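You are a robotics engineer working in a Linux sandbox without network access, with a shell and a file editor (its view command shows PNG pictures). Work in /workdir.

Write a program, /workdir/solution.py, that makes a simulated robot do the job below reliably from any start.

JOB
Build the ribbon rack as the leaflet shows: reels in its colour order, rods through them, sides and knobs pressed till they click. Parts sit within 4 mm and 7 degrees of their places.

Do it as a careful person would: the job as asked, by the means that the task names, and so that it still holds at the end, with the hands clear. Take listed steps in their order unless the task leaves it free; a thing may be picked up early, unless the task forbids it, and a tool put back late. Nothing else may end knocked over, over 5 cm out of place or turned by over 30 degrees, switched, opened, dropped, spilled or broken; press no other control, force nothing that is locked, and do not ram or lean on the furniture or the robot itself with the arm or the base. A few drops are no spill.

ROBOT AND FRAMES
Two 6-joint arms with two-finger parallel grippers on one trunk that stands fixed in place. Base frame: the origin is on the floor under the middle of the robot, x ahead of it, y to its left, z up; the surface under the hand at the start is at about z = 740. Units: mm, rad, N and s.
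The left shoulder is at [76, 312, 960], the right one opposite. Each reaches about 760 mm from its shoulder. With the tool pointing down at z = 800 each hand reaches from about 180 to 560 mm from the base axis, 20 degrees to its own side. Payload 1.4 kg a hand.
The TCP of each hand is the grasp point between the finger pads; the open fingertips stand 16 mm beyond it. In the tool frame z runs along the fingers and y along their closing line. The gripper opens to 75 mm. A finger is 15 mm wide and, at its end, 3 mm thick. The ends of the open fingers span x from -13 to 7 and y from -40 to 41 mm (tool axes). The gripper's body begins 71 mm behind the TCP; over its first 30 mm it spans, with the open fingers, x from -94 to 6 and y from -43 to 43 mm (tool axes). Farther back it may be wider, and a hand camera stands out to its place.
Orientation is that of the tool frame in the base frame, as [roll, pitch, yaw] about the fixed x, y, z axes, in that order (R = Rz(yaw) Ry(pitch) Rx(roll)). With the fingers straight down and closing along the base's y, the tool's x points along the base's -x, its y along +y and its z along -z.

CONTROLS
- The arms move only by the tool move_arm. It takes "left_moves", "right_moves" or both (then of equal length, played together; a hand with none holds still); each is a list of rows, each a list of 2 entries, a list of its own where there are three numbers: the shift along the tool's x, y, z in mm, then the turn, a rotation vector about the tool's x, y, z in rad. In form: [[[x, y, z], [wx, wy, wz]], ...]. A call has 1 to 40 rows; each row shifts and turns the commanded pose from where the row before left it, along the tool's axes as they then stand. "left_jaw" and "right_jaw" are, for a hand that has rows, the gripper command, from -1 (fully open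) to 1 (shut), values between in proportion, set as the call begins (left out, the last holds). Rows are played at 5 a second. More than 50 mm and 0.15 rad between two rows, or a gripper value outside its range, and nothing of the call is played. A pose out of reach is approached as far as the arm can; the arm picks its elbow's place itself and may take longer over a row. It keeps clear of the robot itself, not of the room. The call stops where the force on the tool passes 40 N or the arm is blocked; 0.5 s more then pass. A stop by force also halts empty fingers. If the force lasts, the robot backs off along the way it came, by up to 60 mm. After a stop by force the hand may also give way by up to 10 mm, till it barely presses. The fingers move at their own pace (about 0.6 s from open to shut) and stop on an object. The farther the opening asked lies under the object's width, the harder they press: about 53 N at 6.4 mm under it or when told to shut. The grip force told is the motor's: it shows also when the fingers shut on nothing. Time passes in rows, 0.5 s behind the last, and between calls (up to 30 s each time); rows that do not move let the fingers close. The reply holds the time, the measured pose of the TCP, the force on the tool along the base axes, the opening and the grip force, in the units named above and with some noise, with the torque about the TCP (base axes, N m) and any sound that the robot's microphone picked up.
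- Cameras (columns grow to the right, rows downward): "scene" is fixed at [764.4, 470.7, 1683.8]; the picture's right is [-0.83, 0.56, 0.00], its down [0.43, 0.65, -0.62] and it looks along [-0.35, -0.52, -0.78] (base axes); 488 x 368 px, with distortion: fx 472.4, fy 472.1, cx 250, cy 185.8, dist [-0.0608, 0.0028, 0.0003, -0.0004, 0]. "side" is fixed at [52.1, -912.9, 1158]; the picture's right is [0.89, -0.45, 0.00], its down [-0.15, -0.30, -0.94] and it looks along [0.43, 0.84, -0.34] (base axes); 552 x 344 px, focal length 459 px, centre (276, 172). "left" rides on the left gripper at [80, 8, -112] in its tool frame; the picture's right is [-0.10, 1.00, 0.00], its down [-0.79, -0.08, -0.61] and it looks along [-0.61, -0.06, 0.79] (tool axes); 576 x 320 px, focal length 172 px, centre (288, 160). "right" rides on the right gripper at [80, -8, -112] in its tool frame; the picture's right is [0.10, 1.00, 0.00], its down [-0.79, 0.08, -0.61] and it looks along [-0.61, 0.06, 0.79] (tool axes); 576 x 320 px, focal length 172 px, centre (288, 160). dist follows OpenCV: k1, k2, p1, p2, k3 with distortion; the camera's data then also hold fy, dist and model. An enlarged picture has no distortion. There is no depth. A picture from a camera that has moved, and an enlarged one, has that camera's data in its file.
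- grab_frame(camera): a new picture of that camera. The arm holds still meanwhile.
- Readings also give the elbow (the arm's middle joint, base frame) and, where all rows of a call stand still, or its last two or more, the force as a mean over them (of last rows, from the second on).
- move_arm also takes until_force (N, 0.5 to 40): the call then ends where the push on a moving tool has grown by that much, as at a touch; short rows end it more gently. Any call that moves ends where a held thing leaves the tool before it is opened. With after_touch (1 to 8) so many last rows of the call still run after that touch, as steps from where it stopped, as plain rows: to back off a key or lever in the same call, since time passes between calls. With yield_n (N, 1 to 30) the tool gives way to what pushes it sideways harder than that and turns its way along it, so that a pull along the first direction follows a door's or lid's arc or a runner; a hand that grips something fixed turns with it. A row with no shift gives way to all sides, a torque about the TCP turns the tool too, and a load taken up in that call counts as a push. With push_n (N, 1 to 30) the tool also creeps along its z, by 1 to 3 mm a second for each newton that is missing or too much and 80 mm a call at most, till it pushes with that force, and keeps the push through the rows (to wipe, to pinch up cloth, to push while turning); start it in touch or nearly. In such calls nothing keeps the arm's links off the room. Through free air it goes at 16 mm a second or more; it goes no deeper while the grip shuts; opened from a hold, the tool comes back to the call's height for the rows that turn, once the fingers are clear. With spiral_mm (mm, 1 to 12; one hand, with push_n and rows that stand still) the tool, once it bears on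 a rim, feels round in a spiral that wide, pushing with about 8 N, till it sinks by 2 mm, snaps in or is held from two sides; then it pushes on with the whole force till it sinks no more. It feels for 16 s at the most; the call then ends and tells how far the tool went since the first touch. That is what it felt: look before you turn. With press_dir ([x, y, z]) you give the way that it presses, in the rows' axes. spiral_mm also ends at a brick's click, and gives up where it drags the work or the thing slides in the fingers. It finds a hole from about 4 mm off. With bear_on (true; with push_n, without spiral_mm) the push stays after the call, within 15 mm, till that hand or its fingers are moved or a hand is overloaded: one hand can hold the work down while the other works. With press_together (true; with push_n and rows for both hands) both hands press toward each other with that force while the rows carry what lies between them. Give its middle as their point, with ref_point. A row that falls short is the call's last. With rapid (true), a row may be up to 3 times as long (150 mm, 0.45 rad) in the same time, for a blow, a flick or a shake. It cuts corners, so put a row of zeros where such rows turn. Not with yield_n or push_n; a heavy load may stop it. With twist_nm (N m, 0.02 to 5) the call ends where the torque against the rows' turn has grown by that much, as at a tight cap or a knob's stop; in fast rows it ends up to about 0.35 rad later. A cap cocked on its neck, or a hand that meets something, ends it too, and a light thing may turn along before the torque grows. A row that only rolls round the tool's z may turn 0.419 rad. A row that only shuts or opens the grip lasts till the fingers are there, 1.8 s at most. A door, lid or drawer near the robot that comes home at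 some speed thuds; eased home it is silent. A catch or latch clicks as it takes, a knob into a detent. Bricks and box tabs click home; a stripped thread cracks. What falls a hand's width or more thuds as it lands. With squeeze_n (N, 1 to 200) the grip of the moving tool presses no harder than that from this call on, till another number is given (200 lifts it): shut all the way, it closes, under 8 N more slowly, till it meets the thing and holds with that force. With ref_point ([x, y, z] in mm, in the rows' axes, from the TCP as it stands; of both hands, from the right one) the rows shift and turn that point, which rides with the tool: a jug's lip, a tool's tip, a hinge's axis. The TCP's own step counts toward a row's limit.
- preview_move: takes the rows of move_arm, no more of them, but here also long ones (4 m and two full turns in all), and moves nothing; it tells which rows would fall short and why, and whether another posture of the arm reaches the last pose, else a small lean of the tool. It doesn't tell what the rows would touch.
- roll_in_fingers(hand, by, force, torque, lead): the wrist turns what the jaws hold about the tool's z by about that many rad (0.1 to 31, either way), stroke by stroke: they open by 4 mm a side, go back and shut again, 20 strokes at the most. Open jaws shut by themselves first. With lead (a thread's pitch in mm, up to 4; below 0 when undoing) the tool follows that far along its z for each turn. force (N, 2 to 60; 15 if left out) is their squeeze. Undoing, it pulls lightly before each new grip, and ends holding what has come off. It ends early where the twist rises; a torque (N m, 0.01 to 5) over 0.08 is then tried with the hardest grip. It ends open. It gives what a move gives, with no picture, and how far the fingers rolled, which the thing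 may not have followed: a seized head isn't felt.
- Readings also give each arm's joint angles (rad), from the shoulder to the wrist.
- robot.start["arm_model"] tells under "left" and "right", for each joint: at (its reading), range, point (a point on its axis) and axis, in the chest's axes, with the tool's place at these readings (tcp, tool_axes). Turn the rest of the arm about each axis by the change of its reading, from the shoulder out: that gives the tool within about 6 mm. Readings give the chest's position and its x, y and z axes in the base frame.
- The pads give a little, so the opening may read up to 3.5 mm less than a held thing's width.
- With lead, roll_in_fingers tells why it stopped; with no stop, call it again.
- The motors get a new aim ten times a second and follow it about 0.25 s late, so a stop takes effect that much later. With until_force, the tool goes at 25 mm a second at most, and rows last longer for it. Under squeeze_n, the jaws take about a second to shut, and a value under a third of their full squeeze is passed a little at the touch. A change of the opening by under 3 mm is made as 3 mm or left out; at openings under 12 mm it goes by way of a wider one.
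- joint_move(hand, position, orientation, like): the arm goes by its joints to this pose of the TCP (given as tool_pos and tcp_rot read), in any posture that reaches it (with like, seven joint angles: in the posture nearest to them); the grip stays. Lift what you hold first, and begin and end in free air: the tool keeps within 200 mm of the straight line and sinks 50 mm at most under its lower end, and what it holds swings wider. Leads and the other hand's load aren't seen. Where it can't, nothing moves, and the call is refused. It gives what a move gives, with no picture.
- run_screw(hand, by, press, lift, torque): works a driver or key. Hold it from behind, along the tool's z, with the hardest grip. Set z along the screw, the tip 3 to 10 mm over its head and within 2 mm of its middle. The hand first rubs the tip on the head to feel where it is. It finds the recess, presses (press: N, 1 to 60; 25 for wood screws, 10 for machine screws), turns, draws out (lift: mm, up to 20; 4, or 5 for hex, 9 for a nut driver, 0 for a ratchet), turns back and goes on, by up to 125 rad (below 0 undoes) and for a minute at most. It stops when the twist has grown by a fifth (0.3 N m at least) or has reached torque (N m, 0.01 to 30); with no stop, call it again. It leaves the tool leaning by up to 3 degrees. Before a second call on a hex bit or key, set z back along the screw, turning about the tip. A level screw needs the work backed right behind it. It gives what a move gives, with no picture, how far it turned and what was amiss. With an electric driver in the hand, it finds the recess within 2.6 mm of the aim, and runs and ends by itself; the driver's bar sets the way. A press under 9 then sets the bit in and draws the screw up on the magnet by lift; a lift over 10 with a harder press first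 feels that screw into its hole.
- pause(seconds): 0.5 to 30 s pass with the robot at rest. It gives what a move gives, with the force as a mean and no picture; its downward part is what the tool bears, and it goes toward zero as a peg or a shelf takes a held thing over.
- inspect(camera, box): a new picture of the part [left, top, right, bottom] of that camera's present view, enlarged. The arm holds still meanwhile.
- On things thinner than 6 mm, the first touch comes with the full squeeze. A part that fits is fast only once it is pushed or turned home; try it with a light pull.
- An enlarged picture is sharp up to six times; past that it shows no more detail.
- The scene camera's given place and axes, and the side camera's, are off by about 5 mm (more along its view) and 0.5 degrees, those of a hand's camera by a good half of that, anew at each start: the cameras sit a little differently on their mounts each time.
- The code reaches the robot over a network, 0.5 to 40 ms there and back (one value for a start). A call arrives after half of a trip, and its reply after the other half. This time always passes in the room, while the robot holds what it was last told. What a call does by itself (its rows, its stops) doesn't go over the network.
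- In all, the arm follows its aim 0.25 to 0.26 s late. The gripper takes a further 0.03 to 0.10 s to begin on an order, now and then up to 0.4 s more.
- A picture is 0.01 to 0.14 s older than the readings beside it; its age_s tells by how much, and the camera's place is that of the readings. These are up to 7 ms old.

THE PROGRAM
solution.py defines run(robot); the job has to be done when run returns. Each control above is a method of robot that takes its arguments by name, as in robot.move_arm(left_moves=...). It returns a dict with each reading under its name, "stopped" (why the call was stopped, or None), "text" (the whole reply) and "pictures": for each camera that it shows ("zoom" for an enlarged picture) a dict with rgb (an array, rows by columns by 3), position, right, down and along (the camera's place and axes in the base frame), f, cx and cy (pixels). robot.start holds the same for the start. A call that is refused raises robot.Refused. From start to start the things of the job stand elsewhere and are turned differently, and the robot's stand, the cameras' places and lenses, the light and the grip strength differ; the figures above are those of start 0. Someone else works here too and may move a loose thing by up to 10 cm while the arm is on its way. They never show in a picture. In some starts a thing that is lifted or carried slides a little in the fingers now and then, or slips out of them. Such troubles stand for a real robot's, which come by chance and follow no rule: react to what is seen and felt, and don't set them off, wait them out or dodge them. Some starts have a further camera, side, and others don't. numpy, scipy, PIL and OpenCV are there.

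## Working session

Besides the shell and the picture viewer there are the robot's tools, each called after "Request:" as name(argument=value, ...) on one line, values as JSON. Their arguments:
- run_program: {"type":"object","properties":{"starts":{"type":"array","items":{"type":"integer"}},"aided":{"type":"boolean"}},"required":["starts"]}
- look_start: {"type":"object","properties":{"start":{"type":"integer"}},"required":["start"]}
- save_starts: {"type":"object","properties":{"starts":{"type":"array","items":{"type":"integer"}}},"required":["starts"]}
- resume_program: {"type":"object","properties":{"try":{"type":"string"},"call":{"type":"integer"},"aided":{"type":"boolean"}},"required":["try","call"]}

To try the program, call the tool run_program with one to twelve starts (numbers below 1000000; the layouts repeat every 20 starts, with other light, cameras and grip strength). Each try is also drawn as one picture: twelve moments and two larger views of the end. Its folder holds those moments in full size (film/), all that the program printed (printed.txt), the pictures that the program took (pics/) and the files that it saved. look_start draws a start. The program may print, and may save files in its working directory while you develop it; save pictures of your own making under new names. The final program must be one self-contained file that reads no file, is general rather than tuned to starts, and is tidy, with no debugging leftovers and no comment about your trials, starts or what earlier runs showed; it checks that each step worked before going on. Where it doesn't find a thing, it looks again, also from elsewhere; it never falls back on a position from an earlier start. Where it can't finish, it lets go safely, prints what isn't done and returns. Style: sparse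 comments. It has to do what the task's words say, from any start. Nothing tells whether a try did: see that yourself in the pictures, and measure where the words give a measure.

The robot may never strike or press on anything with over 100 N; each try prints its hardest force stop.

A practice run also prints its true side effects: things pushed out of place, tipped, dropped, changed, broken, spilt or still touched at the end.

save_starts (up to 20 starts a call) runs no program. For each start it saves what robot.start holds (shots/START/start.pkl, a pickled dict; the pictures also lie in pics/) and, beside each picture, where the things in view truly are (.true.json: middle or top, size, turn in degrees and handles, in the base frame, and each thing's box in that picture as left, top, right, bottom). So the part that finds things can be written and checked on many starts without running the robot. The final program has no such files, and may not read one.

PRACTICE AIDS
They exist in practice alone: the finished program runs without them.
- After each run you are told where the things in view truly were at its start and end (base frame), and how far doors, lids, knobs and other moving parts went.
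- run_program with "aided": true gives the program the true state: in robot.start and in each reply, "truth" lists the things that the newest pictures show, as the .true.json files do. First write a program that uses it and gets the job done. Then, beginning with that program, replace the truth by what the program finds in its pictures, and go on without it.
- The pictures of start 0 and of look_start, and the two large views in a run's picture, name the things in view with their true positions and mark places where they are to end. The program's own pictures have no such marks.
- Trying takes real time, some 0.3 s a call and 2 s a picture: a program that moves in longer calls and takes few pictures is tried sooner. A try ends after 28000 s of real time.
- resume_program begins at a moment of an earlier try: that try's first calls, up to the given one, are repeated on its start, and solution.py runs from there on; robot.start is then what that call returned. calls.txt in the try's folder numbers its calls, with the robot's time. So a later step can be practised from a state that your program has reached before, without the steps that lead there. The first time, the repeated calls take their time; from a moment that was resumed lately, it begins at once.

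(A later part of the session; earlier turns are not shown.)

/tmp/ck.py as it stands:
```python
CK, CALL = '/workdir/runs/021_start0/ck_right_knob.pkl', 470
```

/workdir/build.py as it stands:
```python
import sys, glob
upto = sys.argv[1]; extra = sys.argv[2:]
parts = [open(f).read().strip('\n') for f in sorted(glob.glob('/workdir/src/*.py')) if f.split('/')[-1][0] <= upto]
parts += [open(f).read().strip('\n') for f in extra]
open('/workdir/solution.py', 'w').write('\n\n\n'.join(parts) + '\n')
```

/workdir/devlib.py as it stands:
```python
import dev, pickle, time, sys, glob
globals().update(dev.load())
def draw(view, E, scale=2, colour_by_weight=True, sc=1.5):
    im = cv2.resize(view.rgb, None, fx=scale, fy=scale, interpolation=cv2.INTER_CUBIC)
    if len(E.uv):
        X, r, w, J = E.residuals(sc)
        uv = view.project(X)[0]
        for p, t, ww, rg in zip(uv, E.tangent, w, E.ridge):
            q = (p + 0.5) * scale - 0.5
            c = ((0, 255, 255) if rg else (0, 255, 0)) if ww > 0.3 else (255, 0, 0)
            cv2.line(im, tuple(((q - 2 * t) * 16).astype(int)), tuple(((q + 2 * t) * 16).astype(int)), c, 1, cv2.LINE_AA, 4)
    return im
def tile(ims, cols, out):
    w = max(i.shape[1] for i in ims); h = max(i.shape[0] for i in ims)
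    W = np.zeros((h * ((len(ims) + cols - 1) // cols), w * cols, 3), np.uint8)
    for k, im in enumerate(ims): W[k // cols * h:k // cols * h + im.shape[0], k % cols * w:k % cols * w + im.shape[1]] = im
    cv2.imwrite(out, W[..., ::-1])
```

```bash
cd /workdir && cat src/j_rack.py src/c_kit.py src/c_kit2.py hooks.py
```

```text
STIR = np.array([(0, 0), (0, 1), (1, 0), (-1, 0), (0, -1), (1, 1.5), (-1, 1.5), (1.5, -1.5), (-1.5, -1.5), (0, 2.5), (0, -2.5)])


def reel_pose(place, lean, y, z):
    """A reel that leans by so many degrees, the foot of its low flange `y` from the pocket's wall and `z` over the floor."""
    return place @ pose((0, y - 11.7, z - 27)) @ turn(EX, lean) @ pose((0, 10.7, 27))


def side_pose(place, tip, lean, x, y, z):
    """A side that is tipped and leans inward, the low corner of its tenon that far from the slot's inner corner."""
    out = np.sign(place[1, 3])
    return place @ pose((x - 40.6, out * (y - 6.3), z)) @ turn(EY, -tip) @ turn(EX, out * lean) @ pose((40, out * 5.85, 12.3))


def rail_pose(place, roll, x, y, z):
    """The rail rolled about its underside, which is that far from the pegs' tops."""
    return place @ pose((x, y, z + 4.6)) @ turn(EY, -roll) @ pose(5.75 * EZ)


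def way_in(part, place):
    """Poses on the base that one grip must serve for, from the place outwards."""
    if part.kind == "reel":
        return [place, reel_pose(place, 14, 2, 8), reel_pose(place, 14, -9, 54)]
    if part.kind == "side":
        return [place, side_pose(place, 7, 3, 4, 3, 3), side_pose(place, 0, 0, 0, 4, 50)]
    if part.kind == "rail":
        return [place, rail_pose(place, 20, -2.5, 0, 3), rail_pose(place, 0, 0, 0, 35)]
    way = ((0, 80, 0), (0, 165, 0), (0, 175, 20)) if part.kind == "rod" else ((0, -25, 0), (0, -45, 20))
    return [place, *place @ pose(way)]


class Builder(Handler):
    """Putting each kind of part into the rack. Places are poses on the base."""

    def fetch(self, part, place):
        """Take the part in a grip that serves for its way in, by way of a rest if need be.

        Returns the arm, and a function from the part's pose on the base to the tool's pose.
        """
        arms = self.arms[1:] if part.kind == "knob" else self.arms
        for _ in range(4):
            if all(arm.load is not part for arm in self.arms):
                self.carry = plan_carry(self, part, self.base.T @ way_in(part, place), arms)
                self.pick(part, self.carry)
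            arm, rest = self.carry.arm, self.carry.rest
            goal = rest is None and self.aim(arm, self.base.T @ way_in(part, place), 8)
            if goal:
                if part.kind != "reel":
                    self.look(self.other(arm))
                return arm, lambda T: goal(self.base.T @ T)
            self.put_down(arm, rest)
        raise Snag(f"the {part.name} cannot be taken the right way")

    def check_rack(self, seen):
        if seen[self.base] < 0.25:
            self.suspects.add(self.base)
            raise Snag("the rack is not where it was")

    def sits(self, part, place):
        T = inv(place) @ inv(self.base.T) @ part.T
        square = abs(T[1, 1]) if KINDS[part.kind].round else np.abs(np.diag(T)).min()
        return norm(T[:3, 3]) < 3 and square > np.cos(np.radians(5))

    def count_in(self, part, place):
        part.T = self.base.T @ place
        self.built.append(part)

    def let_sit(self, arm, place):
        """Let go of a part that only rests in its place, and see that it does."""
        part = arm.load
        part.T = self.holding(arm, arm.tool, self.base.T @ place) @ arm.grip
        self.release(arm)
        self.look_at(arm, part)
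        if not self.sits(part, place):
            raise Snag(f"the {part.name} does not sit in its place")
        self.count_in(part, place)

    def let_stay(self, arm, place, back):
        part, arm.load = arm.load, None
        self.count_in(part, place)
        self.release(arm, back)

    def set_reel(self, arm, goal, place):
        """Dip one flange into the pocket, slide it up to the wall and stand the reel up."""
        part, up = arm.load, place[:3, :3] @ unit((0, -0.25, 1))

        def at(*how):
            return goal(reel_pose(place, *how))

        self.hover(arm, at(14, 1, 15), up, 30)
        self.check_rack(self.look_held(arm, part.at, 1, least=0.5))
        for _ in range(3):
            self.glide(arm, at(14, 2, 16), pace=8)
            self.look_held(arm, part.at - 10 * EZ)
            middle = arm.grip[:3, 3]
            self.settle(arm, at(14, 2, 15), 10 * up, 1.8, middle, 4)
            if self.steer(arm, at(14, 4.5, 3.5), middle, (3, 2.5, 2)) and self.steer(arm, at(14, -1.5, 3.5), middle, (4, 2.7, 4)):
                self.glide(arm, at(7, -1, 1.5), pace=3, free=False)
                self.steer(arm, at(0, 0, 0), middle, (3, 3, 3))
                self.look_held(arm, part.at - 10 * EZ)
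                if part.at[2] < AXLE + 5:
                    return self.let_sit(arm, place)
            self.glide(arm, nudged(arm.tool, 12 * EZ), pace=5, free=False)
        raise Snag(f"the {part.name} does not go in")

    def set_side(self, arm, goal, place):
        """Slide one corner of the tenon along the pockets' wall into the slot and up to its end, level it and press."""
        part = arm.load

        def at(*how):
            return goal(side_pose(place, *how))

        def depths(**how):
            self.check_rack(self.look_held(arm, apply(self.base.T @ place, 35 * EZ), 1, True, **how))
            return DECK - np.array(sorted(self.in_rack(part, [(-40, 0, -12.3), (40, 0, -12.3)]).tolist()))[:, 2]

        def slide(*stops):
            self.glide(arm, *(at(*how) for how in stops), pace=2.5, free=False)
            return depths()

        def find_slot(push):
            self.glide(arm, at(7, 2.5, 4, 4, 15), pace=8)
            depths()
            if self.steer(arm, at(7, 2.5, 4, 4, 3.5), arm.grip[:3, 3], (3, 3, 2)):
                slide((7, 2.5, 4, -push, 3.5))
                ways = ((-push, 1), (-push / 2, -6)), ((2, -8),), ((-push, -8),)
                return any(slide(*((7, 2.5, 4, y, z) for y, z in way))[0] > 2 for way in ways)

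        self.hover(arm, at(0, 0, 0, 6, 0))
        depths(least=0.55)
        if not any(find_slot(push) for push in (5, 7, 3)):
            raise Snag(f"the {part.name} does not find its slot")
        self.clicks = 0
        for push in (4, 6, 8):
            slide((7, 0.5, 3, 0.4, -6), (7, 0.5, -push, 0.4, -6))
            if slide((0, 0, -push / 2, 0.4, -7), (0, 0, 0.6, 0.4, -12.3)).min() > 3:
                break
        else:
            raise Snag(f"the {part.name} does not go into its slot")
        for _ in range(3):
            if self.press({arm: (-EZ, apply(self.base.T @ place, 50 * EZ))}):
                return self.let_stay(arm, place, 55 * EZ)
            depths()
            self.glide(arm, at(0, 0, 0.6, 0.4, -12.3), pace=3, free=False)
        raise Snag(f"the {part.name} does not click")

    def set_rod(self, arm, goal, place):
        """Feed the rod in by steps too short to shove the rack, and stir it where it catches."""
        part, tip, hole = arm.load, (0, -148, 0), place[:3, 3]

        def at(y, aside=(0, 0)):
            return goal(place @ pose((aside[0], y, aside[1])))

        def ends(y):
            turns = (0.015, 0.05, 0.015) if y > 50 else 0.004
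            self.look_held(arm, apply(self.base.T, hole), 4 if y > 135 else 2, True, turns)
            return self.in_rack(part, [(0, 0, 0), tip]) - hole

        def feed(y, goal_y, patience):
            beyond, stalls = np.zeros(2), 0
            while y > goal_y and stalls < (patience if y > 3 else 2):
                step = 9 if stalls or y > 139 or 20 < y < 34 else min(22, y - 29) if y > 34 else 20
                aside = beyond + STIR[stalls]
                stir = [at(y + 1, aside)] if stalls else []
                self.glide(arm, *stir, at(max(y - step, -3), aside), pace=4, free=False)
                head, point = ends(y - step)
                beyond = np.clip(beyond + 0.5 * (STIR[stalls] - (point if head[1] > 141 else head)[::2]), -5, 5)
                stalls, y = stalls + 1 if y - head[1] < min(step, y) / 3 else 0, head[1]
                if norm((head + (point - head) * min(y / 148, 1))[::2]) > 4.5:
                    return None
            return y

        self.hover(arm, at(175), least=20)
        self.check_rack(self.look_held(arm, apply(self.base.T, hole), 1, True, least=0.55))
        for _ in range(5):
            self.glide(arm, at(160), pace=6)
            ends(160)
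            self.settle(arm, at(153), 8 * EY, 0.8, apply(arm.grip, tip), 4)
            y = feed(ends(153)[0, 1], 139, 3)
            if y and y < 139:
                break
        else:
            raise Snag(f"the {part.name} does not find its hole")
        y = feed(y, 1.2, len(STIR))
        if y is None or y > 3:
            raise Snag(f"the {part.name} sticks")
        self.let_stay(arm, place, (0, 40, 25))

    def set_knob(self, arm, goal, place):
        """Push the knob onto the rod's end while the other hand holds the rod's head."""
        part, backer = arm.load, self.other(arm)
        head = pose((place[0, 3], HEAD_Y, AXLE))

        def at(y):
            return goal(place @ pose(-y * EY))

        def hold(back):
            return nudged(self.base.T @ head @ KINDS["rod"].holds[0], (0, back, back))

        self.hover(arm, at(45), least=20)
        self.check_rack(self.look_held(arm, part.at, 1, least=0.55))
        self.glide(arm, at(28), pace=8)
        self.look_held(arm, part.at, 3)
        backer.width = KINDS["rod"].widths[0]
        self.jaws(backer, backer.width + SPARE)
        self.hover(backer, hold(0), unit((0, 1, 1)), 30)
        self.look(backer)
        self.glide(backer, hold(12), pace=8)
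        self.look(backer, at=apply(self.base.T, head[:3, 3]), zoom=2)
        self.glide(backer, hold(0), pace=4, free=False)
        self.grasp(backer, "rod")
        self.clicks = 0
        for _ in range(4):
            self.look_held(arm, part.at, 3)
            self.settle(arm, at(20), -10 * EY, 0.7, arm.grip[:3, 3])
            for y in (10, 0):
                self.look_held(arm, part.at, 3)
                self.glide(arm, at(y), pace=3, free=False)
            self.look_held(arm, part.at, 3)
            way = self.base.T[:3, 1]
            if self.press({arm: (way, part.at), backer: (-way, apply(self.base.T, head[:3, 3]))}):
                self.let_stay(arm, place, (0, -40, 25))
                return self.release(backer, (0, 40, 25))
            self.glide(arm, at(24), pace=4, free=False)
        raise Snag(f"the {part.name} does not click")

    def set_rail(self, arm, goal, place):
        """Lower the rail rolled, draw it across till its holes catch the pegs, and roll it level."""
        part = arm.load

        def at(*how):
            return goal(rail_pose(place, *how))

        def see(**how):
            return self.look_held(arm, apply(self.base.T, place[:3, 3]), 1, True, **how)

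        self.hover(arm, at(0, 0, 0, 0), least=30)
        self.check_rack(see(least=0.55))
        self.glide(arm, at(20, -2.5, 0, 8), pace=8)
        see()
        self.settle(arm, at(20, -2.5, 0, 8), 10 * EZ, 0.8, arm.grip[:3, 3])
        self.glide(arm, at(20, -2.5, 0, -2), pace=3, free=False)
        see()
        self.glide(arm, at(20, 3, 0, -4), at(0, 1, 0, -6), pace=2.5, free=False)
        see()
        self.glide(arm, at(0, 0, 0, -11), pace=3, free=False)
        see()
        if self.in_rack(part, np.outer((-SIDE_Y, SIDE_Y), EY))[:, 2].max() > place[2, 3] + 5:
            raise Snag(f"the {part.name} does not go onto its pegs")
        self.let_sit(arm, place)
# The kit's drawing. Its frame lies on the mat, under the middle of the rack; the label faces -x.
MAT, TABLE, BLOCK = (118, 129, 128), (187, 163, 112), (143, 126, 92)
WALNUT, OAK, WHITE, BORE = (109, 84, 65), (181, 134, 81), (210, 206, 198), (95, 92, 88)
SHADOW, PLASTIC = (45, 30, 20), (38, 38, 38)
RIBBON = dict(red=(198, 65, 58), orange=(199, 117, 48), yellow=(218, 193, 59), green=(73, 135, 69),
              teal=(65, 166, 147), blue=(64, 100, 164), purple=(113, 76, 140), pink=(190, 122, 128))
MAT_X, MAT_Y, GRID = (-115, 185), (-430, 430), 20
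DECK, ROW, PITCH, SIDE_Y, AXLE, SIDE_TOP = 18.0, 45.0, 26.45, 61.1, 45.2, 89.6
HEAD_Y, KNOB_Y, RAIL_Z = 67.0, -77.0, 95.4
CRADLES = dict(red=(115, -165), blue=(115, -235), purple=(-45, -165), green=(-45, -235),
               teal=(115, 165), yellow=(115, 235), orange=(-45, 165), pink=(-45, 235))
STORE_X = 35


def mat_solids():
    s = [box(MAT_X, MAT_Y, (-10, 0), MAT), box((-3000, 3000), (-3000, 3000), (-40, -10), TABLE, edges=False)]
    for x, y in CRADLES.values():
        s += [box((x + k * 16.7, x + k * 24.7), (y - 10.7, y + 10.7), (0, 7.1), BLOCK) for k in (-1, 1)]
    for g in (-1, 1):
        s.append(box((131, 159), (g * 36, g * 44), (0, 7.7), BLOCK))
        for k in (-1, 1):
            s.append(box((STORE_X + k * 9, STORE_X + k * 14), (g * 190, g * 210), (0, 3.7), BLOCK))
            s.append(box((STORE_X - 35, STORE_X + 35), (g * 375 + k * 6.6, g * 375 + k * 11.6), (0, 11.7), BLOCK))
            s += [box((x - 4, x + 4), (g * 305 + k * 5.7, g * 305 + k * 10.5), (0, 18.8), BLOCK) for x in (-15, 85)]
    return s


def base_solids():
    s = [box((-91.7, 84.7), (-84.7, 84.7), (0, DECK - 0.1), WALNUT),
         box((-89, -73.7), (-40, 40), (DECK - 1, DECK + 0.2), (235, 232, 220))]
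    for g in (-1, 1):
        x = g * ROW
        s.append(box((-40.6, 40.6), (g * 54.8, g * 67.4), (DECK - 1, DECK + 0.05), SHADOW))
        s += [box((x + k * 19.8, x + k * 24.9), (-54.3, 54.3), (DECK, DECK + 7.9), WALNUT) for k in (-1, 1)]
        s += [box((x - 19.8, x + 19.8), (k * PITCH - 1.5, k * PITCH + 1.5), (DECK, DECK + 7.9), WALNUT) for k in range(-2, 3)]
    return s


def reel_solids(colour):
    return [cylinder(1, (-10.7, -9.5), 27, WHITE), cylinder(1, (9.5, 10.7), 27, WHITE),
            cylinder(1, (-9.5, 9.5), 26.6, colour), cylinder(1, (-10.75, 10.75), 23, colour),
            cylinder(1, (-10.8, 10.8), 10.5, WHITE), cylinder(1, (-10.85, 10.85), 7.8, BORE)]


def side_solids():
    """Origin at the middle of the shoulder that comes to lie on the deck."""
    top = SIDE_TOP - DECK
    holes = [cylinder(1, (-5.9, 5.9), 5.7, (90, 60, 32), at=(g * ROW, 0, AXLE - DECK)) for g in (-1, 1)]
    return [box((-71.7, 71.7), (-5.85, 5.85), (0, top - 0.2), OAK), box((-40, 40), (-5.85, 5.85), (-12.3, 0), OAK),
            cylinder(2, (top - 0.2, top + 10.4), 4, OAK)] + holes


def rod_solids():
    """Origin under the head; the tip points along -y."""
    return [cylinder(1, (2, 14), 10.95, OAK), cylinder(1, (0, 16), 9, OAK), cylinder(1, (-144, 0), 4.95, OAK),
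            cylinder(1, (-148, -144), 3.3, OAK, edges=False)]


def knob_solids():
    """The hole opens toward +y."""
    return [cylinder(1, (-8, 9.9), 10.9, WALNUT), cylinder(1, (-10, -8), 9, WALNUT), cylinder(1, (9, 9.95), 5.1, SHADOW)]


def rail_solids():
    holes = [cylinder(2, (-5.8, 5.8), 4.65, SHADOW, at=(0, g * SIDE_Y, 0)) for g in (-1, 1)]
    return [box((-10.75, 10.75), (-75.7, 75.7), (-5.75, 5.75), WALNUT)] + holes


def kit_bodies():
    """Every part where the kit stores it."""
    bodies = [Body("mat", mat_solids(), pose()), Body("base", base_solids(), pose()),
              Body("rail", rail_solids(), pose((145, 0, 14)))]
    bodies += [Body(c + " reel", reel_solids(RIBBON[c]), pose((x, y, 27)), "reel") for c, (x, y) in CRADLES.items()]
    for word, g in (("left", 1), ("right", -1)):
        bodies += [Body(word + " side", side_solids(), pose((STORE_X, g * 375, 12.5)), "side"),
                   Body(word + " rod", rod_solids(), pose((STORE_X - 66, g * 305, 19), rot(EZ * np.pi / 2)), "rod"),
                   Body(word + " knob", knob_solids(), pose((STORE_X, g * 200, 10.8)), "knob")]
    return {b.name: b for b in bodies}
def finger_solids(sign):
    """One finger in the tool's axes, its pad at y = 0."""
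    def piece(*levels, **kw):
        return hull([(x, sign * y, z) for z, back, outer in levels for x in (back, 6.5) for y in (0, outer)], PLASTIC, **kw)
    fin = [(x, sign * y, z) for x, z, outer in ((-50, -30, 8), (-50, -57, 20), (-94, -45, 12), (-94, -57, 14)) for y in (0, outer)]
    return [piece((16, -5, 2.2), (-12, -30, 7.3)), piece((-12, -30, 7.3), (-30, -52, 14), (-52, -52, 23.5)),
            piece((-52, -52, 23.5), (-76, -48, 23.5), edges=False), hull(fin, PLASTIC, edges=False)]


def palm_solids():
    return [box((-94, 7), (-43, 43), (-92, -64), PLASTIC, edges=False),
            cylinder(2, (-200, -92), 32, PLASTIC, at=(-44, 0, 0), edges=False)]


def camera_solids(y):
    cube = lattice((-14, 14), (-14, 14), (-26, 2)) @ rot(-0.66 * EY).T + (80, y, -112)
    stick = [(x, y + dy, z + dz) for x, z in ((-14, -150), (85, -130)) for dy in (-8, 8) for dz in (-9, 9)]
    return [hull(cube, PLASTIC, edges=False), hull(stick, PLASTIC, edges=False)]
import os, pickle, sys, time, traceback
np.set_printoptions(suppress=True, linewidth=200, precision=1, floatmode="fixed")
LOG = open("log.txt", "w"); SPENT = {}; N = dict(call=0, pic=0, depth=0, snags=[], off={}, truth=[])
def say(*a): print("  " * N["depth"] + " ".join(str(x) for x in a), file=LOG, flush=True)
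DUMP = open("dump.pkl", "wb")
def dump(*a): pickle.dump(a, DUMP); DUMP.flush()
def tname(b): return dict(reel=b.name.split()[0] + " ribbon reel", side="rack side", rod="rod", knob="rod knob", rail="top rail", base="rack base")[b.kind]
def truth_of(b):
    tr = [t for t in N["truth"] if t["name"] == tname(b)]
    if tr and "kit" in N:
        t = min(tr, key=lambda t: norm(np.array(t["centre"]) - N["kit"] - b.centre)); return np.array(t["centre"]) - N["kit"] - b.centre, t, len(tr)
def watch():
    job = N.get("job")
    for b in job.parts.values() if job else ():
        got = b.name != "mat" and truth_of(b)
        if got and (got[2] == 2 or b.kind in ("reel", "rail", "base")):
            d = got[0] * (norm(got[0]) > 6)
            if norm(d - N["off"].get(b.name, 0)) > 5: say("TRUTH", b.name, "off by", got[0], "at", got[0] + b.centre, "yaw", got[1].get("yaw"), "tilt", got[1].get("tilt")); N["off"][b.name] = d
class Counted:
    def __init__(self, robot): self.robot, self.start, self.Refused = robot, robot.start, robot.Refused
    def __getattr__(self, name):
        def f(**kw):
            N["call"] += 1
            t0 = time.time(); r = getattr(self.robot, name)(**kw); SPENT[name] = SPENT.get(name, 0) + time.time() - t0; N["t"] = r.get("t", N.get("t"))
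            N["reply"] = r
            dump("call", N["call"], name, {k: v for k, v in kw.items() if "moves" not in k}, {k: {c: {a: b for a, b in p.items() if a != "rgb"} for c, p in v.items()} if k == "pictures" else v for k, v in r.items() if k != "pictures" or name in ("inspect", "grab_frame")})
            if name in ("inspect", "grab_frame"): N["truth"] = r.get("truth") or []; watch()
            extra = [l for l in r["text"].split("\n") if l and not l.startswith(("t:", "left_", "right_", "chest", "left joints", "right joints"))]
            if name not in ("inspect", "grab_frame") and extra: say("#%d" % N["call"], name, "|".join(extra)[:300])
            return r
        return f
def overlay(view, E):
    im = cv2.resize(view.rgb, None, fx=2, fy=2, interpolation=cv2.INTER_CUBIC)
    if len(E.uv):
        X, r, w, J = E.residuals(1.5)
        for p, t, ww, rg in zip(view.project(X)[0], E.tangent, w, E.ridge):
            q = (p + 0.5) * 2 - 0.5
            cv2.line(im, tuple(((q - 2 * t) * 16).astype(int)), tuple(((q + 2 * t) * 16).astype(int)), ((0, 255, 255) if rg else (0, 255, 0)) if ww > 0.3 else (255, 0, 0), 1, cv2.LINE_AA, 4)
    return im
def six(d): return "%s %s" % (d[:3], np.degrees(d[3:]))
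def wrap(name, fn, cls=Job):
    old = getattr(cls, name); setattr(cls, name, lambda self, *a, **k: fn(old, self, *a, **k))
_fit = fit
def fit(views, *a, **k):
    out = _fit(views, *a, **k); N["last"] = out[0]; return out
def shot(tag):
    N["pic"] += 1; os.makedirs("ov", exist_ok=True); sets = N["last"]
    for E, k in zip(sets, ("", "b", "c")): cv2.imwrite("ov/%03d%s.jpg" % (N["pic"], k), overlay(E.view, E)[..., ::-1], [cv2.IMWRITE_JPEG_QUALITY, 70])
    return "%s p%d ag %.2f" % (tag, N["pic"], agreement(sets))
def lean(b):
    R = b.T[:3, :3]
    if b.kind in ("reel", "rod", "knob"): return np.degrees(np.arcsin(np.clip(R[:, 1] * np.sign(R[1, 1]), -1, 1)))[[2, 0]] * (1, -1)
    return np.degrees(rotvec(R if R[0, 0] > 0 else R @ rot(np.pi * EZ)))
def h_look(old, self, arm, loose=(), *a, **k):
    T0 = arm.tool; B0 = {b: (arm.grip if b is arm.load else b.T) for b in [*dict(loose), self.base]}
    try: seen = old(self, arm, loose, *a, **k)
    except Snag: say(shot("LOOK FAILED " + arm.name[0])); raise
    out = [shot("#%d look %s" % (N["call"], arm.name[0])), "d%.1f b%.2f" % (norm(T0[:3, 3] - arm.tool[:3, 3]), seen[self.base])]
    for b, T in B0.items():
        if b is self.base and norm(b.at - T[:3, 3]) < 1: continue
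        out += ["| %.2f" % seen[b] if b is not self.base else "| base", self.in_rack(b) if b is arm.load else b.at, "r", lean(b)]
        if b is arm.load: out += ["slip %.1f" % np.degrees(gap(T, arm.grip)[4])] + ["tip %s" % self.in_rack(b, (0, -148, 0))] * (b.kind == "rod")
        got = truth_of(b)
        if got and norm(got[0]) > 2: out += ["err", got[0]]
    say(*out)
    return seen
def h_move(name):
    def f(old, self, arm, goal, *a, **k):
        c = N["call"]; r = old(self, arm, goal, *a, **k); goal = a[-1] if a and name == "glide" else goal
        say(name, "x%d" % (N["call"] - c), "miss", six(gap(goal, arm.tool))) if N["call"] > c else 0; return r
    return f
def h_step(name):
    def f(old, self, *a, **k):
        say("#%d t%.0f" % (N["call"], N.get("t", 0)), name, *[getattr(x, "name") for x in a if hasattr(x, "name")], *["%s cost %.1f w%.0f z%s rest %s" % (x.arm.name, x.cost, x.width, x.tool[:3, 2], None if x.rest is None else x.rest[:2, 3]) for x in a if isinstance(x, Carry)]); N["depth"] += 1
        try: r = old(self, *a, **k)
        except Snag as e:
            if not hasattr(e, "told"): say("SNAG", e); N["snags"].append(str(e)); e.told = 1
            raise
        finally: N["depth"] -= 1
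        if name == "find": say(shot("found" if r else "NOT FOUND"), a[0].centre, lean(a[0]), (truth_of(a[0]) or [None])[0])
        if name == "find_in_hand": say(shot("slid" if r else "same"), (truth_of(a[0].load) or [None])[0])
        if name in ("install", "prepare"): checkpoint(self, a[0].name if a else "ready")
        return r
    return f
def h_seat(old, self, arm):
    m = arm.mount; old(self, arm); say(shot("mount"), six(gap(m, arm.mount)))
def h_jaws(old, self, arm, *a, **k):
    old(self, arm, *a, **k); a[0] or say("jaws", arm.name[0], arm.opening)
def h_missing(old, self):
    r = old(self); r and say(shot("missing"), {b.name: round(v, 2) for b, v in r.items()}); return r
def h_play(old, self, aims, free=True, **k):
    try: return old(self, aims, free, **k)
    finally:
        if sys._getframe(2).f_code.co_name == "press": say("push", *["%s F %s at %s" % (a.name, a.force, a.tool[:3, 3]) for a in aims])
_refit = refit
def refit(views, bodies, part, starts, *a, **k):
    r = _refit(views, bodies, part, starts, *a, **k); say("refit %.2f" % r, part.centre, lean(part), len(views), "views"); return r
wrap("look", h_look); wrap("seat_camera", h_seat); wrap("jaws", h_jaws); wrap("missing", h_missing); wrap("play", h_play)
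for n in ("glide", "settle", "steer"): wrap(n, h_move(n))
for n in dir(Job):
    if n in ("wake", "pick", "put_down", "shed", "find", "find_in_hand", "recover", "install", "prepare", "wind_up") or n.startswith(("set_", "press")): wrap(n, h_step(n))
def state_of(job):
    keep = lambda o, skip: {k: v for k, v in vars(o).items() if k not in skip}
    names = lambda bs: [b.name for b in bs]
    state = dict(arms=[dict(keep(a, ("chain", "fingers", "palm", "links", "load")), load=a.load and a.load.name) for a in job.arms],
                 parts={n: b.T for n, b in job.parts.items()}, call=N["call"], pic=N["pic"], scene=job.scene.T, kit=N.get("kit"),
                 lists={k: names(getattr(job, k)) for k in ("built", "lost", "moved", "suspects")}, shares={b.name: v for b, v in job.shares.items()},
                 carry=job.carry and (job.carry.cost, job.carry.arm.name, job.carry.width, job.carry.tool, job.carry.rest))
    return state
def h_dump(name):
    def f(old, self, *a, **k):
        short = lambda x: ("arm", x.name) if isinstance(x, Arm) else ("part", x.name) if isinstance(x, Body) else {b.name: v for b, v in x.items()} if isinstance(x, dict) else None if isinstance(x, list) else x
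        dump("state", N["call"], name, [short(x) for x in a], k, state_of(self)); return old(self, *a, **k)
    return f
for n in ("look", "look_held", "find_in_hand", "find", "missing", "fetch", "put_down", "hover"): wrap(n, h_dump(n))
_note = Arm.note_drag
def note_drag(self): dump("drag", N["call"], self.name, self.aim, self.q, self.heading, self.run, self.drag.copy(), self.chain.weight(self.q)); _note(self)
Arm.note_drag = note_drag
def checkpoint(job, tag):
    state = state_of(job)
    if not os.path.exists("ck_start.pkl"): pickle.dump(job.robot.start, open("ck_start.pkl", "wb"))
    pickle.dump(state, open("ck_%d.pkl" % N["call"], "wb")); say("CHECKPOINT", tag, "call", N["call"])
def restore(robot, run, call):
    state = pickle.load(open("%s/ck_%d.pkl" % (run, call), "rb")); robot.start = pickle.load(open(run + "/ck_start.pkl", "rb"))
    job = Job(robot); job.scene.T = state["scene"]; N.update(call=call, kit=state["kit"])
    for n, T in state["parts"].items(): job.parts[n].T = T
    for a, s in zip(job.arms, state["arms"]): vars(a).update(s, load=s["load"] and job.parts[s["load"]])
    for k, v in state["lists"].items(): setattr(job, k, type(getattr(job, k))(job.parts[n] for n in v))
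    job.shares = {job.parts[n]: v for n, v in state["shares"].items()}
    if state["carry"]: job.carry = Carry(state["carry"][0], job.arms[state["carry"][1] == "right"], *state["carry"][2:])
    return job
def h_recover(old, self):
    checkpoint(self, "before recover"); return old(self)
wrap("recover", h_recover)
_init = Job.__init__
def __init(self, robot):
    _init(self, robot); N["job"] = self
    for t in robot.start.get("truth") or []:
        if t["name"] == "rack base" and "kit" not in N: N["kit"] = np.array(t["centre"]) * (1, 1, 0) + (3.5, 0, 750)
Job.__init__ = __init
_run = run
def run(robot):
    t0 = time.time(); robot = Counted(robot)
    try:
        if "RESUME" in globals():
            job = restore(robot, *RESUME[:2])
            if len(RESUME) > 2: exec(RESUME[2])
            else: job.persist(job.recover) if job.lost or job.suspects or any(a.load for a in job.arms) else 0; job.build(); job.wind_up()
        else: _run(robot)
    except Exception: say(traceback.format_exc()); print("CRASH")
    say("END took", round(time.time() - t0), "cpu", round(time.process_time()), {k: round(v) for k, v in SPENT.items()}, N.get("t"), N["call"], N["snags"])
```

```bash
cd /workdir && ls runs | tail -40; for r in runs/024_* runs/025_*; do echo "== $r"; awk '/set_knob/{k=1} /set_rail|install rail/{k=0} k' $r/log.txt | grep -E "push |blocked|snap|set_knob|SNAG|press" | cut -c1-170 | head -24; done 2>/dev/null | head -190
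```

```text
005_start1
005_start8
006_start0
007_start0
007_start1
008_start2
009_start2
010_start2
011_start2
012_start0
013_start0
014_start0
015_start0
016_start0
017_start0
018_start0
019_start0
020_start0
021_start0
022_start0
023_start17
023_start18
023_start2
023_start6
023_start7
023_start8
024_start20
024_start28
024_start37
024_start38
025_start24
025_start26
025_start29
025_start31
025_start33
025_start35
025_start39
025_start41
025_start42
025_start47
== runs/024_start20
  #728 t1115 set_knob right
    #751 t1158 press
      push right F [  4.8 -12.1  -3.3] at [-43.6 -88.9  55.2] left F [-5.0 16.6  2.9] at [-44.0  80.4  56.1]
      #753 move_arm heard: snap
      push right F [  6.0 -17.0  -3.3] at [-44.7 -86.6  55.5] left F [-3.5 21.1  3.6] at [-43.9  78.7  57.0]
      push right F [ 2.2 -1.6 -0.3] at [-44.0 -87.8  54.8] left F [-2.4  4.1  2.6] at [-45.4  81.0  55.4]
      push right F [ 0.6 -0.6 -0.4] at [-43.7 -89.0  54.8] left F [-0.8  1.1  1.7] at [-45.4  81.0  55.3]
  #794 t1233 set_knob right
    #815 t1273 press
      push right F [  4.7 -13.6  -2.8] at [ 46.7 -88.9  56.5] left F [-7.5 15.4  2.7] at [45.8 79.6 55.8]
      #817 move_arm heard: snap
      push right F [  8.0 -18.3  -3.0] at [ 46.6 -86.4  57.1] left F [-13.5  23.8   1.7] at [45.4 77.8 56.5]
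      push right F [ 1.4 -1.8  1.4] at [ 46.9 -88.4  56.2] left F [2.0 1.2 2.2] at [44.4 79.6 55.3]
      push right F [ 3.1 -0.7 -0.4] at [ 47.1 -89.4  56.2] left F [ 0.5  0.0 -0.1] at [44.8 80.1 55.2]
== runs/024_start28
  #555 t916 set_knob right
    #574 t944 press
      push right F [  8.4 -12.9  -3.5] at [-43.8 -87.2  57.4] left F [-4.1 13.3  3.8] at [-44.9  81.1  56.7]
      #576 move_arm heard: snap
      push right F [  7.4 -16.4  -2.9] at [-44.1 -84.8  58.0] left F [-4.2 20.0  4.3] at [-45.1  79.4  57.7]
      push right F [ 2.0 -2.7 -0.6] at [-44.1 -85.8  57.4] left F [ 3.8 -0.4  0.4] at [-45.7  81.6  56.3]
      push right F [ 1.0 -1.1  0.3] at [-43.9 -86.4  57.4] left F [ 3.5 -1.0  1.0] at [-45.7  81.6  56.3]
  #620 t1026 set_knob right
    SNAG the right hand cannot get there
    SNAG there is no place for the left knob
    SNAG there is no place for the left knob
    SNAG there is no place for the left knob
    SNAG there is no place for the left knob
    SNAG there is no place for the left knob
    SNAG there is no place for the left knob
    SNAG there is no place for the left knob
    SNAG there is no place for the left knob
    SNAG there is no place for the left knob
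== runs/024_start37
  #699 t1153 set_knob right
    #719 t1191 press
      push right F [  6.2 -11.4  -3.1] at [-43.4 -87.1  56.3] left F [-9.0 16.5  3.9] at [-42.7  82.1  57.3]
      #721 move_arm heard: snap
      push right F [  8.3 -17.6  -2.0] at [-44.2 -84.6  57.0] left F [-8.0 20.7  3.0] at [-43.0  80.4  57.9]
      push right F [ 3.4 -0.7 -0.3] at [-43.3 -85.7  56.3] left F [-2.9  3.0  0.5] at [-44.6  81.7  57.0]
      push right F [ 2.8 -2.1  0.1] at [-43.1 -86.8  56.3] left F [-2.3  3.1 -0.1] at [-44.4  82.0  57.0]
  #761 t1270 set_knob right
    #784 t1311 press
      push right F [ 11.3 -10.3  -3.3] at [ 43.8 -84.5  56.4] left F [8.8 5.7 2.9] at [46.1 80.2 57.8]
      #786 move_arm heard: snap
      push right F [ 13.1 -16.8  -3.2] at [ 43.2 -81.8  56.7] left F [ 2.2 14.2  2.0] at [44.9 77.7 58.2]
      push right F [ 4.7 -0.9  0.2] at [ 44.1 -83.7  56.1] left F [ 9.6 -3.3  1.3] at [44.6 79.4 57.4]
      push right F [ 6.6 -0.9  0.5] at [ 44.4 -85.2  56.1] left F [-6.7  4.1  0.4] at [44.9 80.2 57.1]
== runs/024_start38
== runs/025_start24
== runs/025_start26
== runs/025_start29
  #507 t816 set_knob right
    SNAG the right hand cannot get there
  #572 t995 set_knob right
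    #596 t1038 press
      push right F [  4.2 -14.3  -2.8] at [-40.9 -86.6  56.0] left F [-4.8 16.5  4.2] at [-45.9  82.3  55.8]
      push right F [  4.2 -19.9  -1.6] at [-40.7 -85.7  56.2] left F [-5.3 21.6  4.8] at [-45.8  81.0  56.5]
      push right F [  4.5 -25.2  -2.6] at [-40.6 -84.5  56.6] left F [-5.8 29.0  4.2] at [-45.7  79.2  57.7]
      #600 move_arm stops so far: 1|stopped in row 3 (left hand): the arm was blocked (hand on something outside); the commanded pose is now the measured one
      push right F [-0.0 -0.8 -0.2] at [-41.6 -86.8  55.6] left F [-0.9  1.9  0.8] at [-47.4  82.2  55.6]
      push right F [ 0.6 -0.8  0.2] at [-41.6 -86.8  55.6] left F [0.6 0.4 0.8] at [-46.9  82.5  55.6]
      push right F [ 0.4 -0.0  0.1] at [-41.6 -86.8  55.6] left F [0.2 0.1 0.7] at [-46.6  82.8  55.5]
    #614 t1062 press
      push right F [  4.9 -15.6  -1.3] at [-40.5 -87.0  56.2] left F [-2.6  9.4 -0.4] at [-46.2  82.2  55.9]
      push right F [  5.7 -19.8  -1.7] at [-40.2 -85.9  56.5] left F [-0.8 13.9  0.2] at [-45.7  81.0  56.7]
      #617 move_arm stops so far: 2|stopped in row 3 (left hand): the arm was blocked (hand on something outside); the commanded pose is now the measured one
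      push right F [ 1.2 -0.4  1.0] at [-40.9 -87.1  55.9] left F [-0.1 -0.2  0.7] at [-46.8  82.7  55.5]
      push right F [ 1.3 -0.1 -0.2] at [-40.9 -87.1  55.9] left F [0.4 0.3 1.1] at [-46.8  82.7  55.5]
      push right F [-0.2  0.0  0.6] at [-40.9 -87.1  55.9] left F [0.4 0.1 0.8] at [-46.8  82.7  55.5]
    #630 t1084 press
      push right F [  5.3 -14.8  -3.6] at [-40.9 -86.8  56.1] left F [-0.8  9.5  0.2] at [-46.3  82.0  56.0]
      push right F [  3.2 -18.9  -1.8] at [-40.8 -85.8  56.4] left F [-1.4 14.9  0.1] at [-45.9  81.2  56.6]
      #633 move_arm stops so far: 3|stopped in row 3 (left hand): the arm was blocked (hand on something outside); the commanded pose is now the measured one
      push right F [ 0.4 -0.7 -0.3] at [-41.3 -87.0  55.7] left F [-0.2 -0.3  0.8] at [-46.8  82.7  55.5]
      push right F [ 0.3 -1.2  0.7] at [-41.3 -87.2  55.7] left F [-0.7 -0.5  1.0] at [-46.8  82.7  55.5]
== runs/025_start31
  #498 t801 set_knob right
    #536 t851 press
      push right F [  4.6 -14.3  -2.5] at [-43.7 -89.1  55.5] left F [-2.7 14.7  2.2] at [-43.0  82.6  57.1]
      #538 move_arm heard: snap
      push right F [  5.0 -19.3  -2.1] at [-43.7 -87.2  56.1] left F [-3.4 20.9  2.1] at [-42.2  81.3  58.0]
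      push right F [ 2.2 -1.5  1.9] at [-43.7 -88.1  55.6] left F [ 1.9 -0.5  2.1] at [-44.0  83.4  56.4]
      push right F [2.1 0.1 0.6] at [-43.6 -88.9  55.4] left F [ 3.1 -3.0  2.5] at [-44.1  83.4  56.4]
  #579 t928 set_knob right
    #603 t970 press
      push right F [-3.6 -6.6  1.0] at [ 47.1 -92.2  49.5] left F [-5.8 15.7  2.2] at [46.9 81.2 56.6]
      push right F [-3.0 -9.9  0.7] at [ 47.3 -91.6  49.8] left F [-8.4 21.7  3.0] at [47.4 79.6 57.6]
      push right F [ -5.9 -12.2   0.0] at [ 47.9 -90.8  50.2] left F [-6.7 25.5  2.1] at [48.3 78.1 58.7]
      push right F [ -3.1 -19.6   0.3] at [ 48.8 -90.1  50.1] left F [-5.8 30.8  2.7] at [48.4 76.6 59.5]
      #608 move_arm stops so far: 1|stopped in row 3 (left hand): the arm was blocked (hand on something outside); the commanded pose is now the measured one
      push right F [ 1.2 -1.3  0.2] at [ 46.5 -91.4  48.6] left F [-0.1  0.5  0.3] at [44.7 80.8 56.4]
      push right F [ 0.2 -0.1 -0.2] at [ 46.5 -91.6  48.6] left F [-0.5  1.1  0.2] at [44.9 81.0 56.4]
      push right F [-0.1 -0.4  1.0] at [ 46.5 -91.7  48.6] left F [-0.1  0.6  0.4] at [45.2 81.2 56.4]
    SNAG the right hand cannot get there
  #622 t992 set_knob right
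    #644 t1024 press
      push right F [  5.0 -17.7  -3.1] at [  48.8 -103.5   52.6] left F [-5.6 15.9  3.1] at [48.1 80.2 57.0]
      push right F [  4.1 -22.0  -2.9] at [  49.2 -102.2   53.0] left F [-5.9 21.0  3.3] at [48.8 78.6 58.0]
      push right F [  1.9 -26.3  -3.1] at [  49.8 -101.1   53.1] left F [-6.2 26.9  3.9] at [49.1 77.0 58.8]
      push right F [  4.1 -31.5  -3.5] at [  50.3 -100.5   53.3] left F [-5.4 30.8  3.2] at [49.5 75.7 59.7]
== runs/025_start33
== runs/025_start35
== runs/025_start39
== runs/025_start41
  #774 t1160 set_knob right
    #806 t1196 press
      push right F [-4.8 -2.2  2.0] at [-41.3 -93.9  54.0] left F [-1.8 12.7  2.8] at [-41.9  80.1  57.6]
      #808 move_arm stops so far: 1|stopped in row 3 (left hand): the arm was blocked (hand on something outside); the commanded pose is now the measured one
      push right F [-0.2  0.3 -0.5] at [-40.8 -94.1  53.8] left F [-0.2 -0.0  0.5] at [-44.1  81.3  56.3]
      push right F [-0.5 -0.0 -0.5] at [-40.9 -94.1  53.8] left F [-1.0  0.2  1.4] at [-44.1  81.3  56.3]
      push right F [-1.3 -0.2 -0.1] at [-40.9 -94.1  53.7] left F [ 0.7  0.9 -0.1] at [-44.1  81.3  56.3]
    #831 t1227 press
      #832 move_arm stops so far: 2|stopped in row 3 (left hand): the arm was blocked; the commanded pose is now the measured one
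      push right F [-0.8 -0.5 -0.4] at [-43.8 -95.3  54.5] left F [ 0.1  0.3 -0.7] at [-46.4  76.3  58.0]
      push right F [-0.4  0.6  0.1] at [-43.8 -95.3  54.5] left F [-0.3 -0.5 -0.2] at [-46.4  76.3  58.0]
      push right F [-1.0  1.7 -0.7] at [-43.8 -95.3  54.5] left F [-0.3  0.6 -0.7] at [-46.4  76.3  58.0]
    #847 t1249 press
      #848 move_arm stops so far: 3|stopped in row 3 (left hand): the arm was blocked; the commanded pose is now the measured one
      push right F [ 0.1 -0.5  0.3] at [-46.5 -94.3  52.8] left F [-0.1 -0.5 -1.2] at [-46.5  76.2  58.1]
      push right F [-0.5  0.2 -0.3] at [-46.5 -94.3  52.8] left F [-0.3  0.6 -1.0] at [-46.5  76.2  58.1]
      push right F [-1.6  0.2  0.3] at [-46.5 -94.3  52.8] left F [0.1 0.1 0.9] at [-46.5  76.2  58.1]
    #871 t1275 press
      #872 move_arm stops so far: 4|stopped in row 3 (left hand): the arm was blocked; the commanded pose is now the measured one
      push right F [ 0.6 -1.5 -0.2] at [-46.2 -93.9  53.2] left F [0.1 0.7 0.1] at [-46.5  76.2  58.0]
      push right F [ 0.4  0.0 -0.3] at [-46.3 -93.9  53.2] left F [-0.4  1.0 -0.5] at [-46.5  76.2  58.0]
      push right F [-0.6 -0.4 -1.4] at [-46.3 -93.9  53.2] left F [-1.0  0.3  0.5] at [-46.5  76.2  58.0]
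    SNAG the right knob does not click
  #885 t1293 set_knob right
== runs/025_start42
  #609 t955 set_knob right
    #647 t1003 press
      push right F [  5.3 -13.5  -3.0] at [-41.9 -92.0  54.0] left F [-4.1 16.4  3.1] at [-45.6  81.7  56.8]
      push right F [  5.0 -18.6  -3.3] at [-41.8 -91.2  54.2] left F [-7.4 24.5  2.9] at [-45.2  80.3  57.8]
      push right F [  4.0 -24.2  -5.8] at [-43.0 -89.2  54.5] left F [-4.3 27.2  2.5] at [-44.7  79.0  58.6]
      push right F [  2.0 -25.9  -3.9] at [-43.5 -88.1  54.4] left F [-5.5 34.2  1.8] at [-44.5  77.8  59.5]
      #652 move_arm stops so far: 1|stopped in row 3 (left hand): the arm was blocked (hand on something outside); the commanded pose is now the measured one
      push right F [ 0.3  0.0 -0.3] at [-42.5 -89.9  53.8] left F [-0.0  0.3 -0.2] at [-47.0  81.7  56.4]
      push right F [-0.6 -0.4  0.0] at [-42.4 -90.2  53.7] left F [-0.3  0.6 -0.0] at [-47.0  81.8  56.4]
      push right F [-1.1 -0.4  0.2] at [-42.4 -90.3  53.7] left F [-0.2  0.6  0.4] at [-47.0  81.8  56.4]
    SNAG the right hand cannot get there
  SNAG the left hand does not know its way
  SNAG the base is not to be found
  SNAG the base is not to be found
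  SNAG the base is not to be found
  SNAG the base is not to be found
  SNAG the base is not to be found
    SNAG the right arm has no clear way
    SNAG the right arm has no clear way
    SNAG the right arm has no clear way
== runs/025_start47
  #516 t868 set_knob right
    #545 t904 press
      push right F [  5.3 -13.6  -4.6] at [-44.1 -91.5  54.3] left F [-4.0 13.2  3.9] at [-44.4  83.0  55.8]
      push right F [  4.7 -15.2  -4.5] at [-43.7 -91.1  54.5] left F [-8.2 20.2  4.0] at [-44.1  81.9  56.4]
      push right F [  3.9 -18.7  -4.8] at [-43.6 -88.4  56.0] left F [-5.2 22.6  2.3] at [-43.8  80.7  57.1]
      #549 move_arm heard: snap
      push right F [  5.3 -25.2  -4.9] at [-43.2 -87.2  56.6] left F [-6.6 29.5  4.2] at [-43.7  79.4  57.7]
      push right F [ 0.5 -4.0  1.7] at [-44.2 -89.0  55.4] left F [ 2.3  2.7 -0.3] at [-45.7  81.8  56.1]
      push right F [-0.2 -2.0  1.9] at [-44.0 -89.3  55.3] left F [ 0.1  0.9 -0.7] at [-45.9  82.1  55.9]
  #590 t991 set_knob right
    #613 t1036 press
      push right F [  8.5 -12.3  -1.7] at [ 45.8 -88.3  54.6] left F [-2.7 10.9  3.8] at [47.0 82.5 54.1]
      #615 move_arm heard: snap
      push right F [  5.5 -16.1  -0.7] at [ 45.9 -86.3  55.3] left F [-1.6 17.1  3.4] at [46.6 80.8 54.6]
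      push right F [-1.7 -1.9  0.8] at [ 46.0 -87.0  54.9] left F [ 1.2 -0.6  0.0] at [45.6 81.7 54.1]
      push right F [-0.8 -0.6  1.4] at [ 46.1 -87.0  54.9] left F [-2.4  1.4 -0.0] at [45.8 82.1 54.0]
```

```bash
cd /workdir && cat rl.py go.sh; sed -n 595,601p runs/025_start29/calls.txt | cut -c1-700; ls runs/025_start29 runs/025_start41| head -80
```

```text
from devlib import *
import json
np.set_printoptions(suppress=True, linewidth=200, precision=1, floatmode="fixed")
def pic(path):
    d = json.load(open(path + '.json')); d['rgb'] = cv2.imread(path + '.png')[..., ::-1]; return d
def listing(run):
    return sorted(f[:-5] for f in glob.glob('/workdir/runs/%s/pics/*.json' % run))
class Fake:
    class Refused(Exception): pass
    def __init__(self, start): self.start = start
def job_at(run, call):
    run = '/workdir/runs/' + run
    state = pickle.load(open("%s/ck_%d.pkl" % (run, call), "rb")); robot = Fake(pickle.load(open(run + "/ck_start.pkl", "rb")))
    job = Job(robot); job.scene.T = state["scene"]
    for n, T in state["parts"].items(): job.parts[n].T = T
    for a, s in zip(job.arms, state["arms"]): vars(a).update(s, load=s["load"] and job.parts[s["load"]])
    for k, v in state["lists"].items(): setattr(job, k, type(getattr(job, k))(job.parts[n] for n in v))
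    return job
def records(run):
    out = []
    with open('/workdir/runs/%s/dump.pkl' % run, 'rb') as f:
        while True:
            try: out.append(pickle.load(f))
            except Exception: return out
def restore(job, state):
    job.scene.T = state["scene"]
    for n, T in state["parts"].items(): job.parts[n].T = T
    for a, s in zip(job.arms, state["arms"]): vars(a).update(copy.deepcopy(s), load=s["load"] and job.parts[s["load"]])
    for k, v in state["lists"].items(): setattr(job, k, type(getattr(job, k))(job.parts[n] for n in v))
class Replay:
    """job = Replay(run).at(call, name): the state before that look; pictures come from the record."""
    class Refused(Exception): pass
    def __init__(self, run):
        self.run, self.recs = run, records(run); self.start = pickle.load(open('/workdir/runs/%s/ck_start.pkl' % run, 'rb'))
        self.calls = {r[1]: r for r in self.recs if r[0] == 'call'}; self.states = [r for r in self.recs if r[0] == 'state']
        self.files = {}
        for f in listing(run):
            d = json.load(open(f + '.json')); self.files[self.key(d)] = f
        self.job = Job(self); self.kit0 = self.states[0][5]['kit']
    def key(self, d): return tuple(np.round([*d['position'], d['f'], d['cx'], d['cy'], d.get('age_s', 0)], 2))
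    def at(self, call, name):
        r = [r for r in self.states if r[2] == name and r[1] <= call][-1]; restore(self.job, r[5]); self.n = r[1]
        self.args = [self.job.arms[x[1] == 'right'] if isinstance(x, tuple) and x[0] == 'arm' else self.job.parts[x[1]] if isinstance(x, tuple) and x[0] == 'part' else {self.job.parts[k]: v for k, v in x.items()} if isinstance(x, dict) else x for x in r[3]]; self.kw = r[4]
        return self.job
    def next(self, camera, **kw):
        while True:
            self.n += 1; r = self.calls[self.n]
            if r[2] not in ('inspect', 'grab_frame'): raise StopIteration('no picture at %d' % self.n)
            if r[3]['camera'] == camera: break
        p = list(r[4]['pictures'].values())[0]; p = dict(p, rgb=cv2.imread(self.files[self.key(p)] + '.png')[..., ::-1])
        return dict(r[4], pictures={camera: p, 'zoom': p})
    grab_frame = inspect = next
    def truth(self, call, name):
        return [(np.array(t['centre']) - self.kit0, t.get('yaw'), t.get('tilt')) for t in self.calls[call][4].get('truth') or [] if t['name'] == name]
#!/bin/bash
# go.sh [run call [code]]: dev build, resumed from that checkpoint if given
cd /workdir
if [ -n "$1" ]; then python3 - "$@" > /tmp/ck.py <<'P'
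import sys; print("RESUME = %r" % (("/workdir/runs/" + sys.argv[1], int(sys.argv[2]), *sys.argv[3:]),))
P
python3 build.py z hooks.py /tmp/ck.py; else python3 build.py z hooks.py; fi
cd /tmp && python3 -c "exec(compile(open('/workdir/solution.py').read(),'s','exec'))"
595 1037.6 s move_arm
596 1037.6 s inspect
597 1039.9 s move_arm
598 1041.0 s move_arm
599 1042.1 s move_arm
600 1043.7 s move_arm
601 1044.5 s joint_move
runs/025_start29:
calls.txt
ck_1021.pkl
ck_1115.pkl
ck_1123.pkl
ck_115.pkl
ck_138.pkl
ck_175.pkl
ck_200.pkl
ck_22.pkl
ck_222.pkl
ck_268.pkl
ck_306.pkl
ck_389.pkl
ck_44.pkl
ck_474.pkl
ck_524.pkl
ck_65.pkl
ck_657.pkl
ck_71.pkl
ck_751.pkl
ck_843.pkl
ck_93.pkl
ck_934.pkl
ck_start.pkl
dump.pkl
film
film.png
log.txt
ov
pics
printed.txt
solution.py

runs/025_start41:
calls.txt
ck_1014.pkl
ck_119.pkl
ck_144.pkl
ck_193.pkl
ck_217.pkl
ck_23.pkl
ck_237.pkl
ck_263.pkl
ck_287.pkl
ck_354.pkl
ck_385.pkl
ck_423.pkl
ck_45.pkl
ck_506.pkl
ck_622.pkl
ck_68.pkl
ck_703.pkl
ck_760.pkl
ck_877.pkl
ck_91.pkl
ck_915.pkl
ck_979.pkl
ck_start.pkl
dump.pkl
film
film.png
log.txt
ov
pics
printed.txt
solution.py
```

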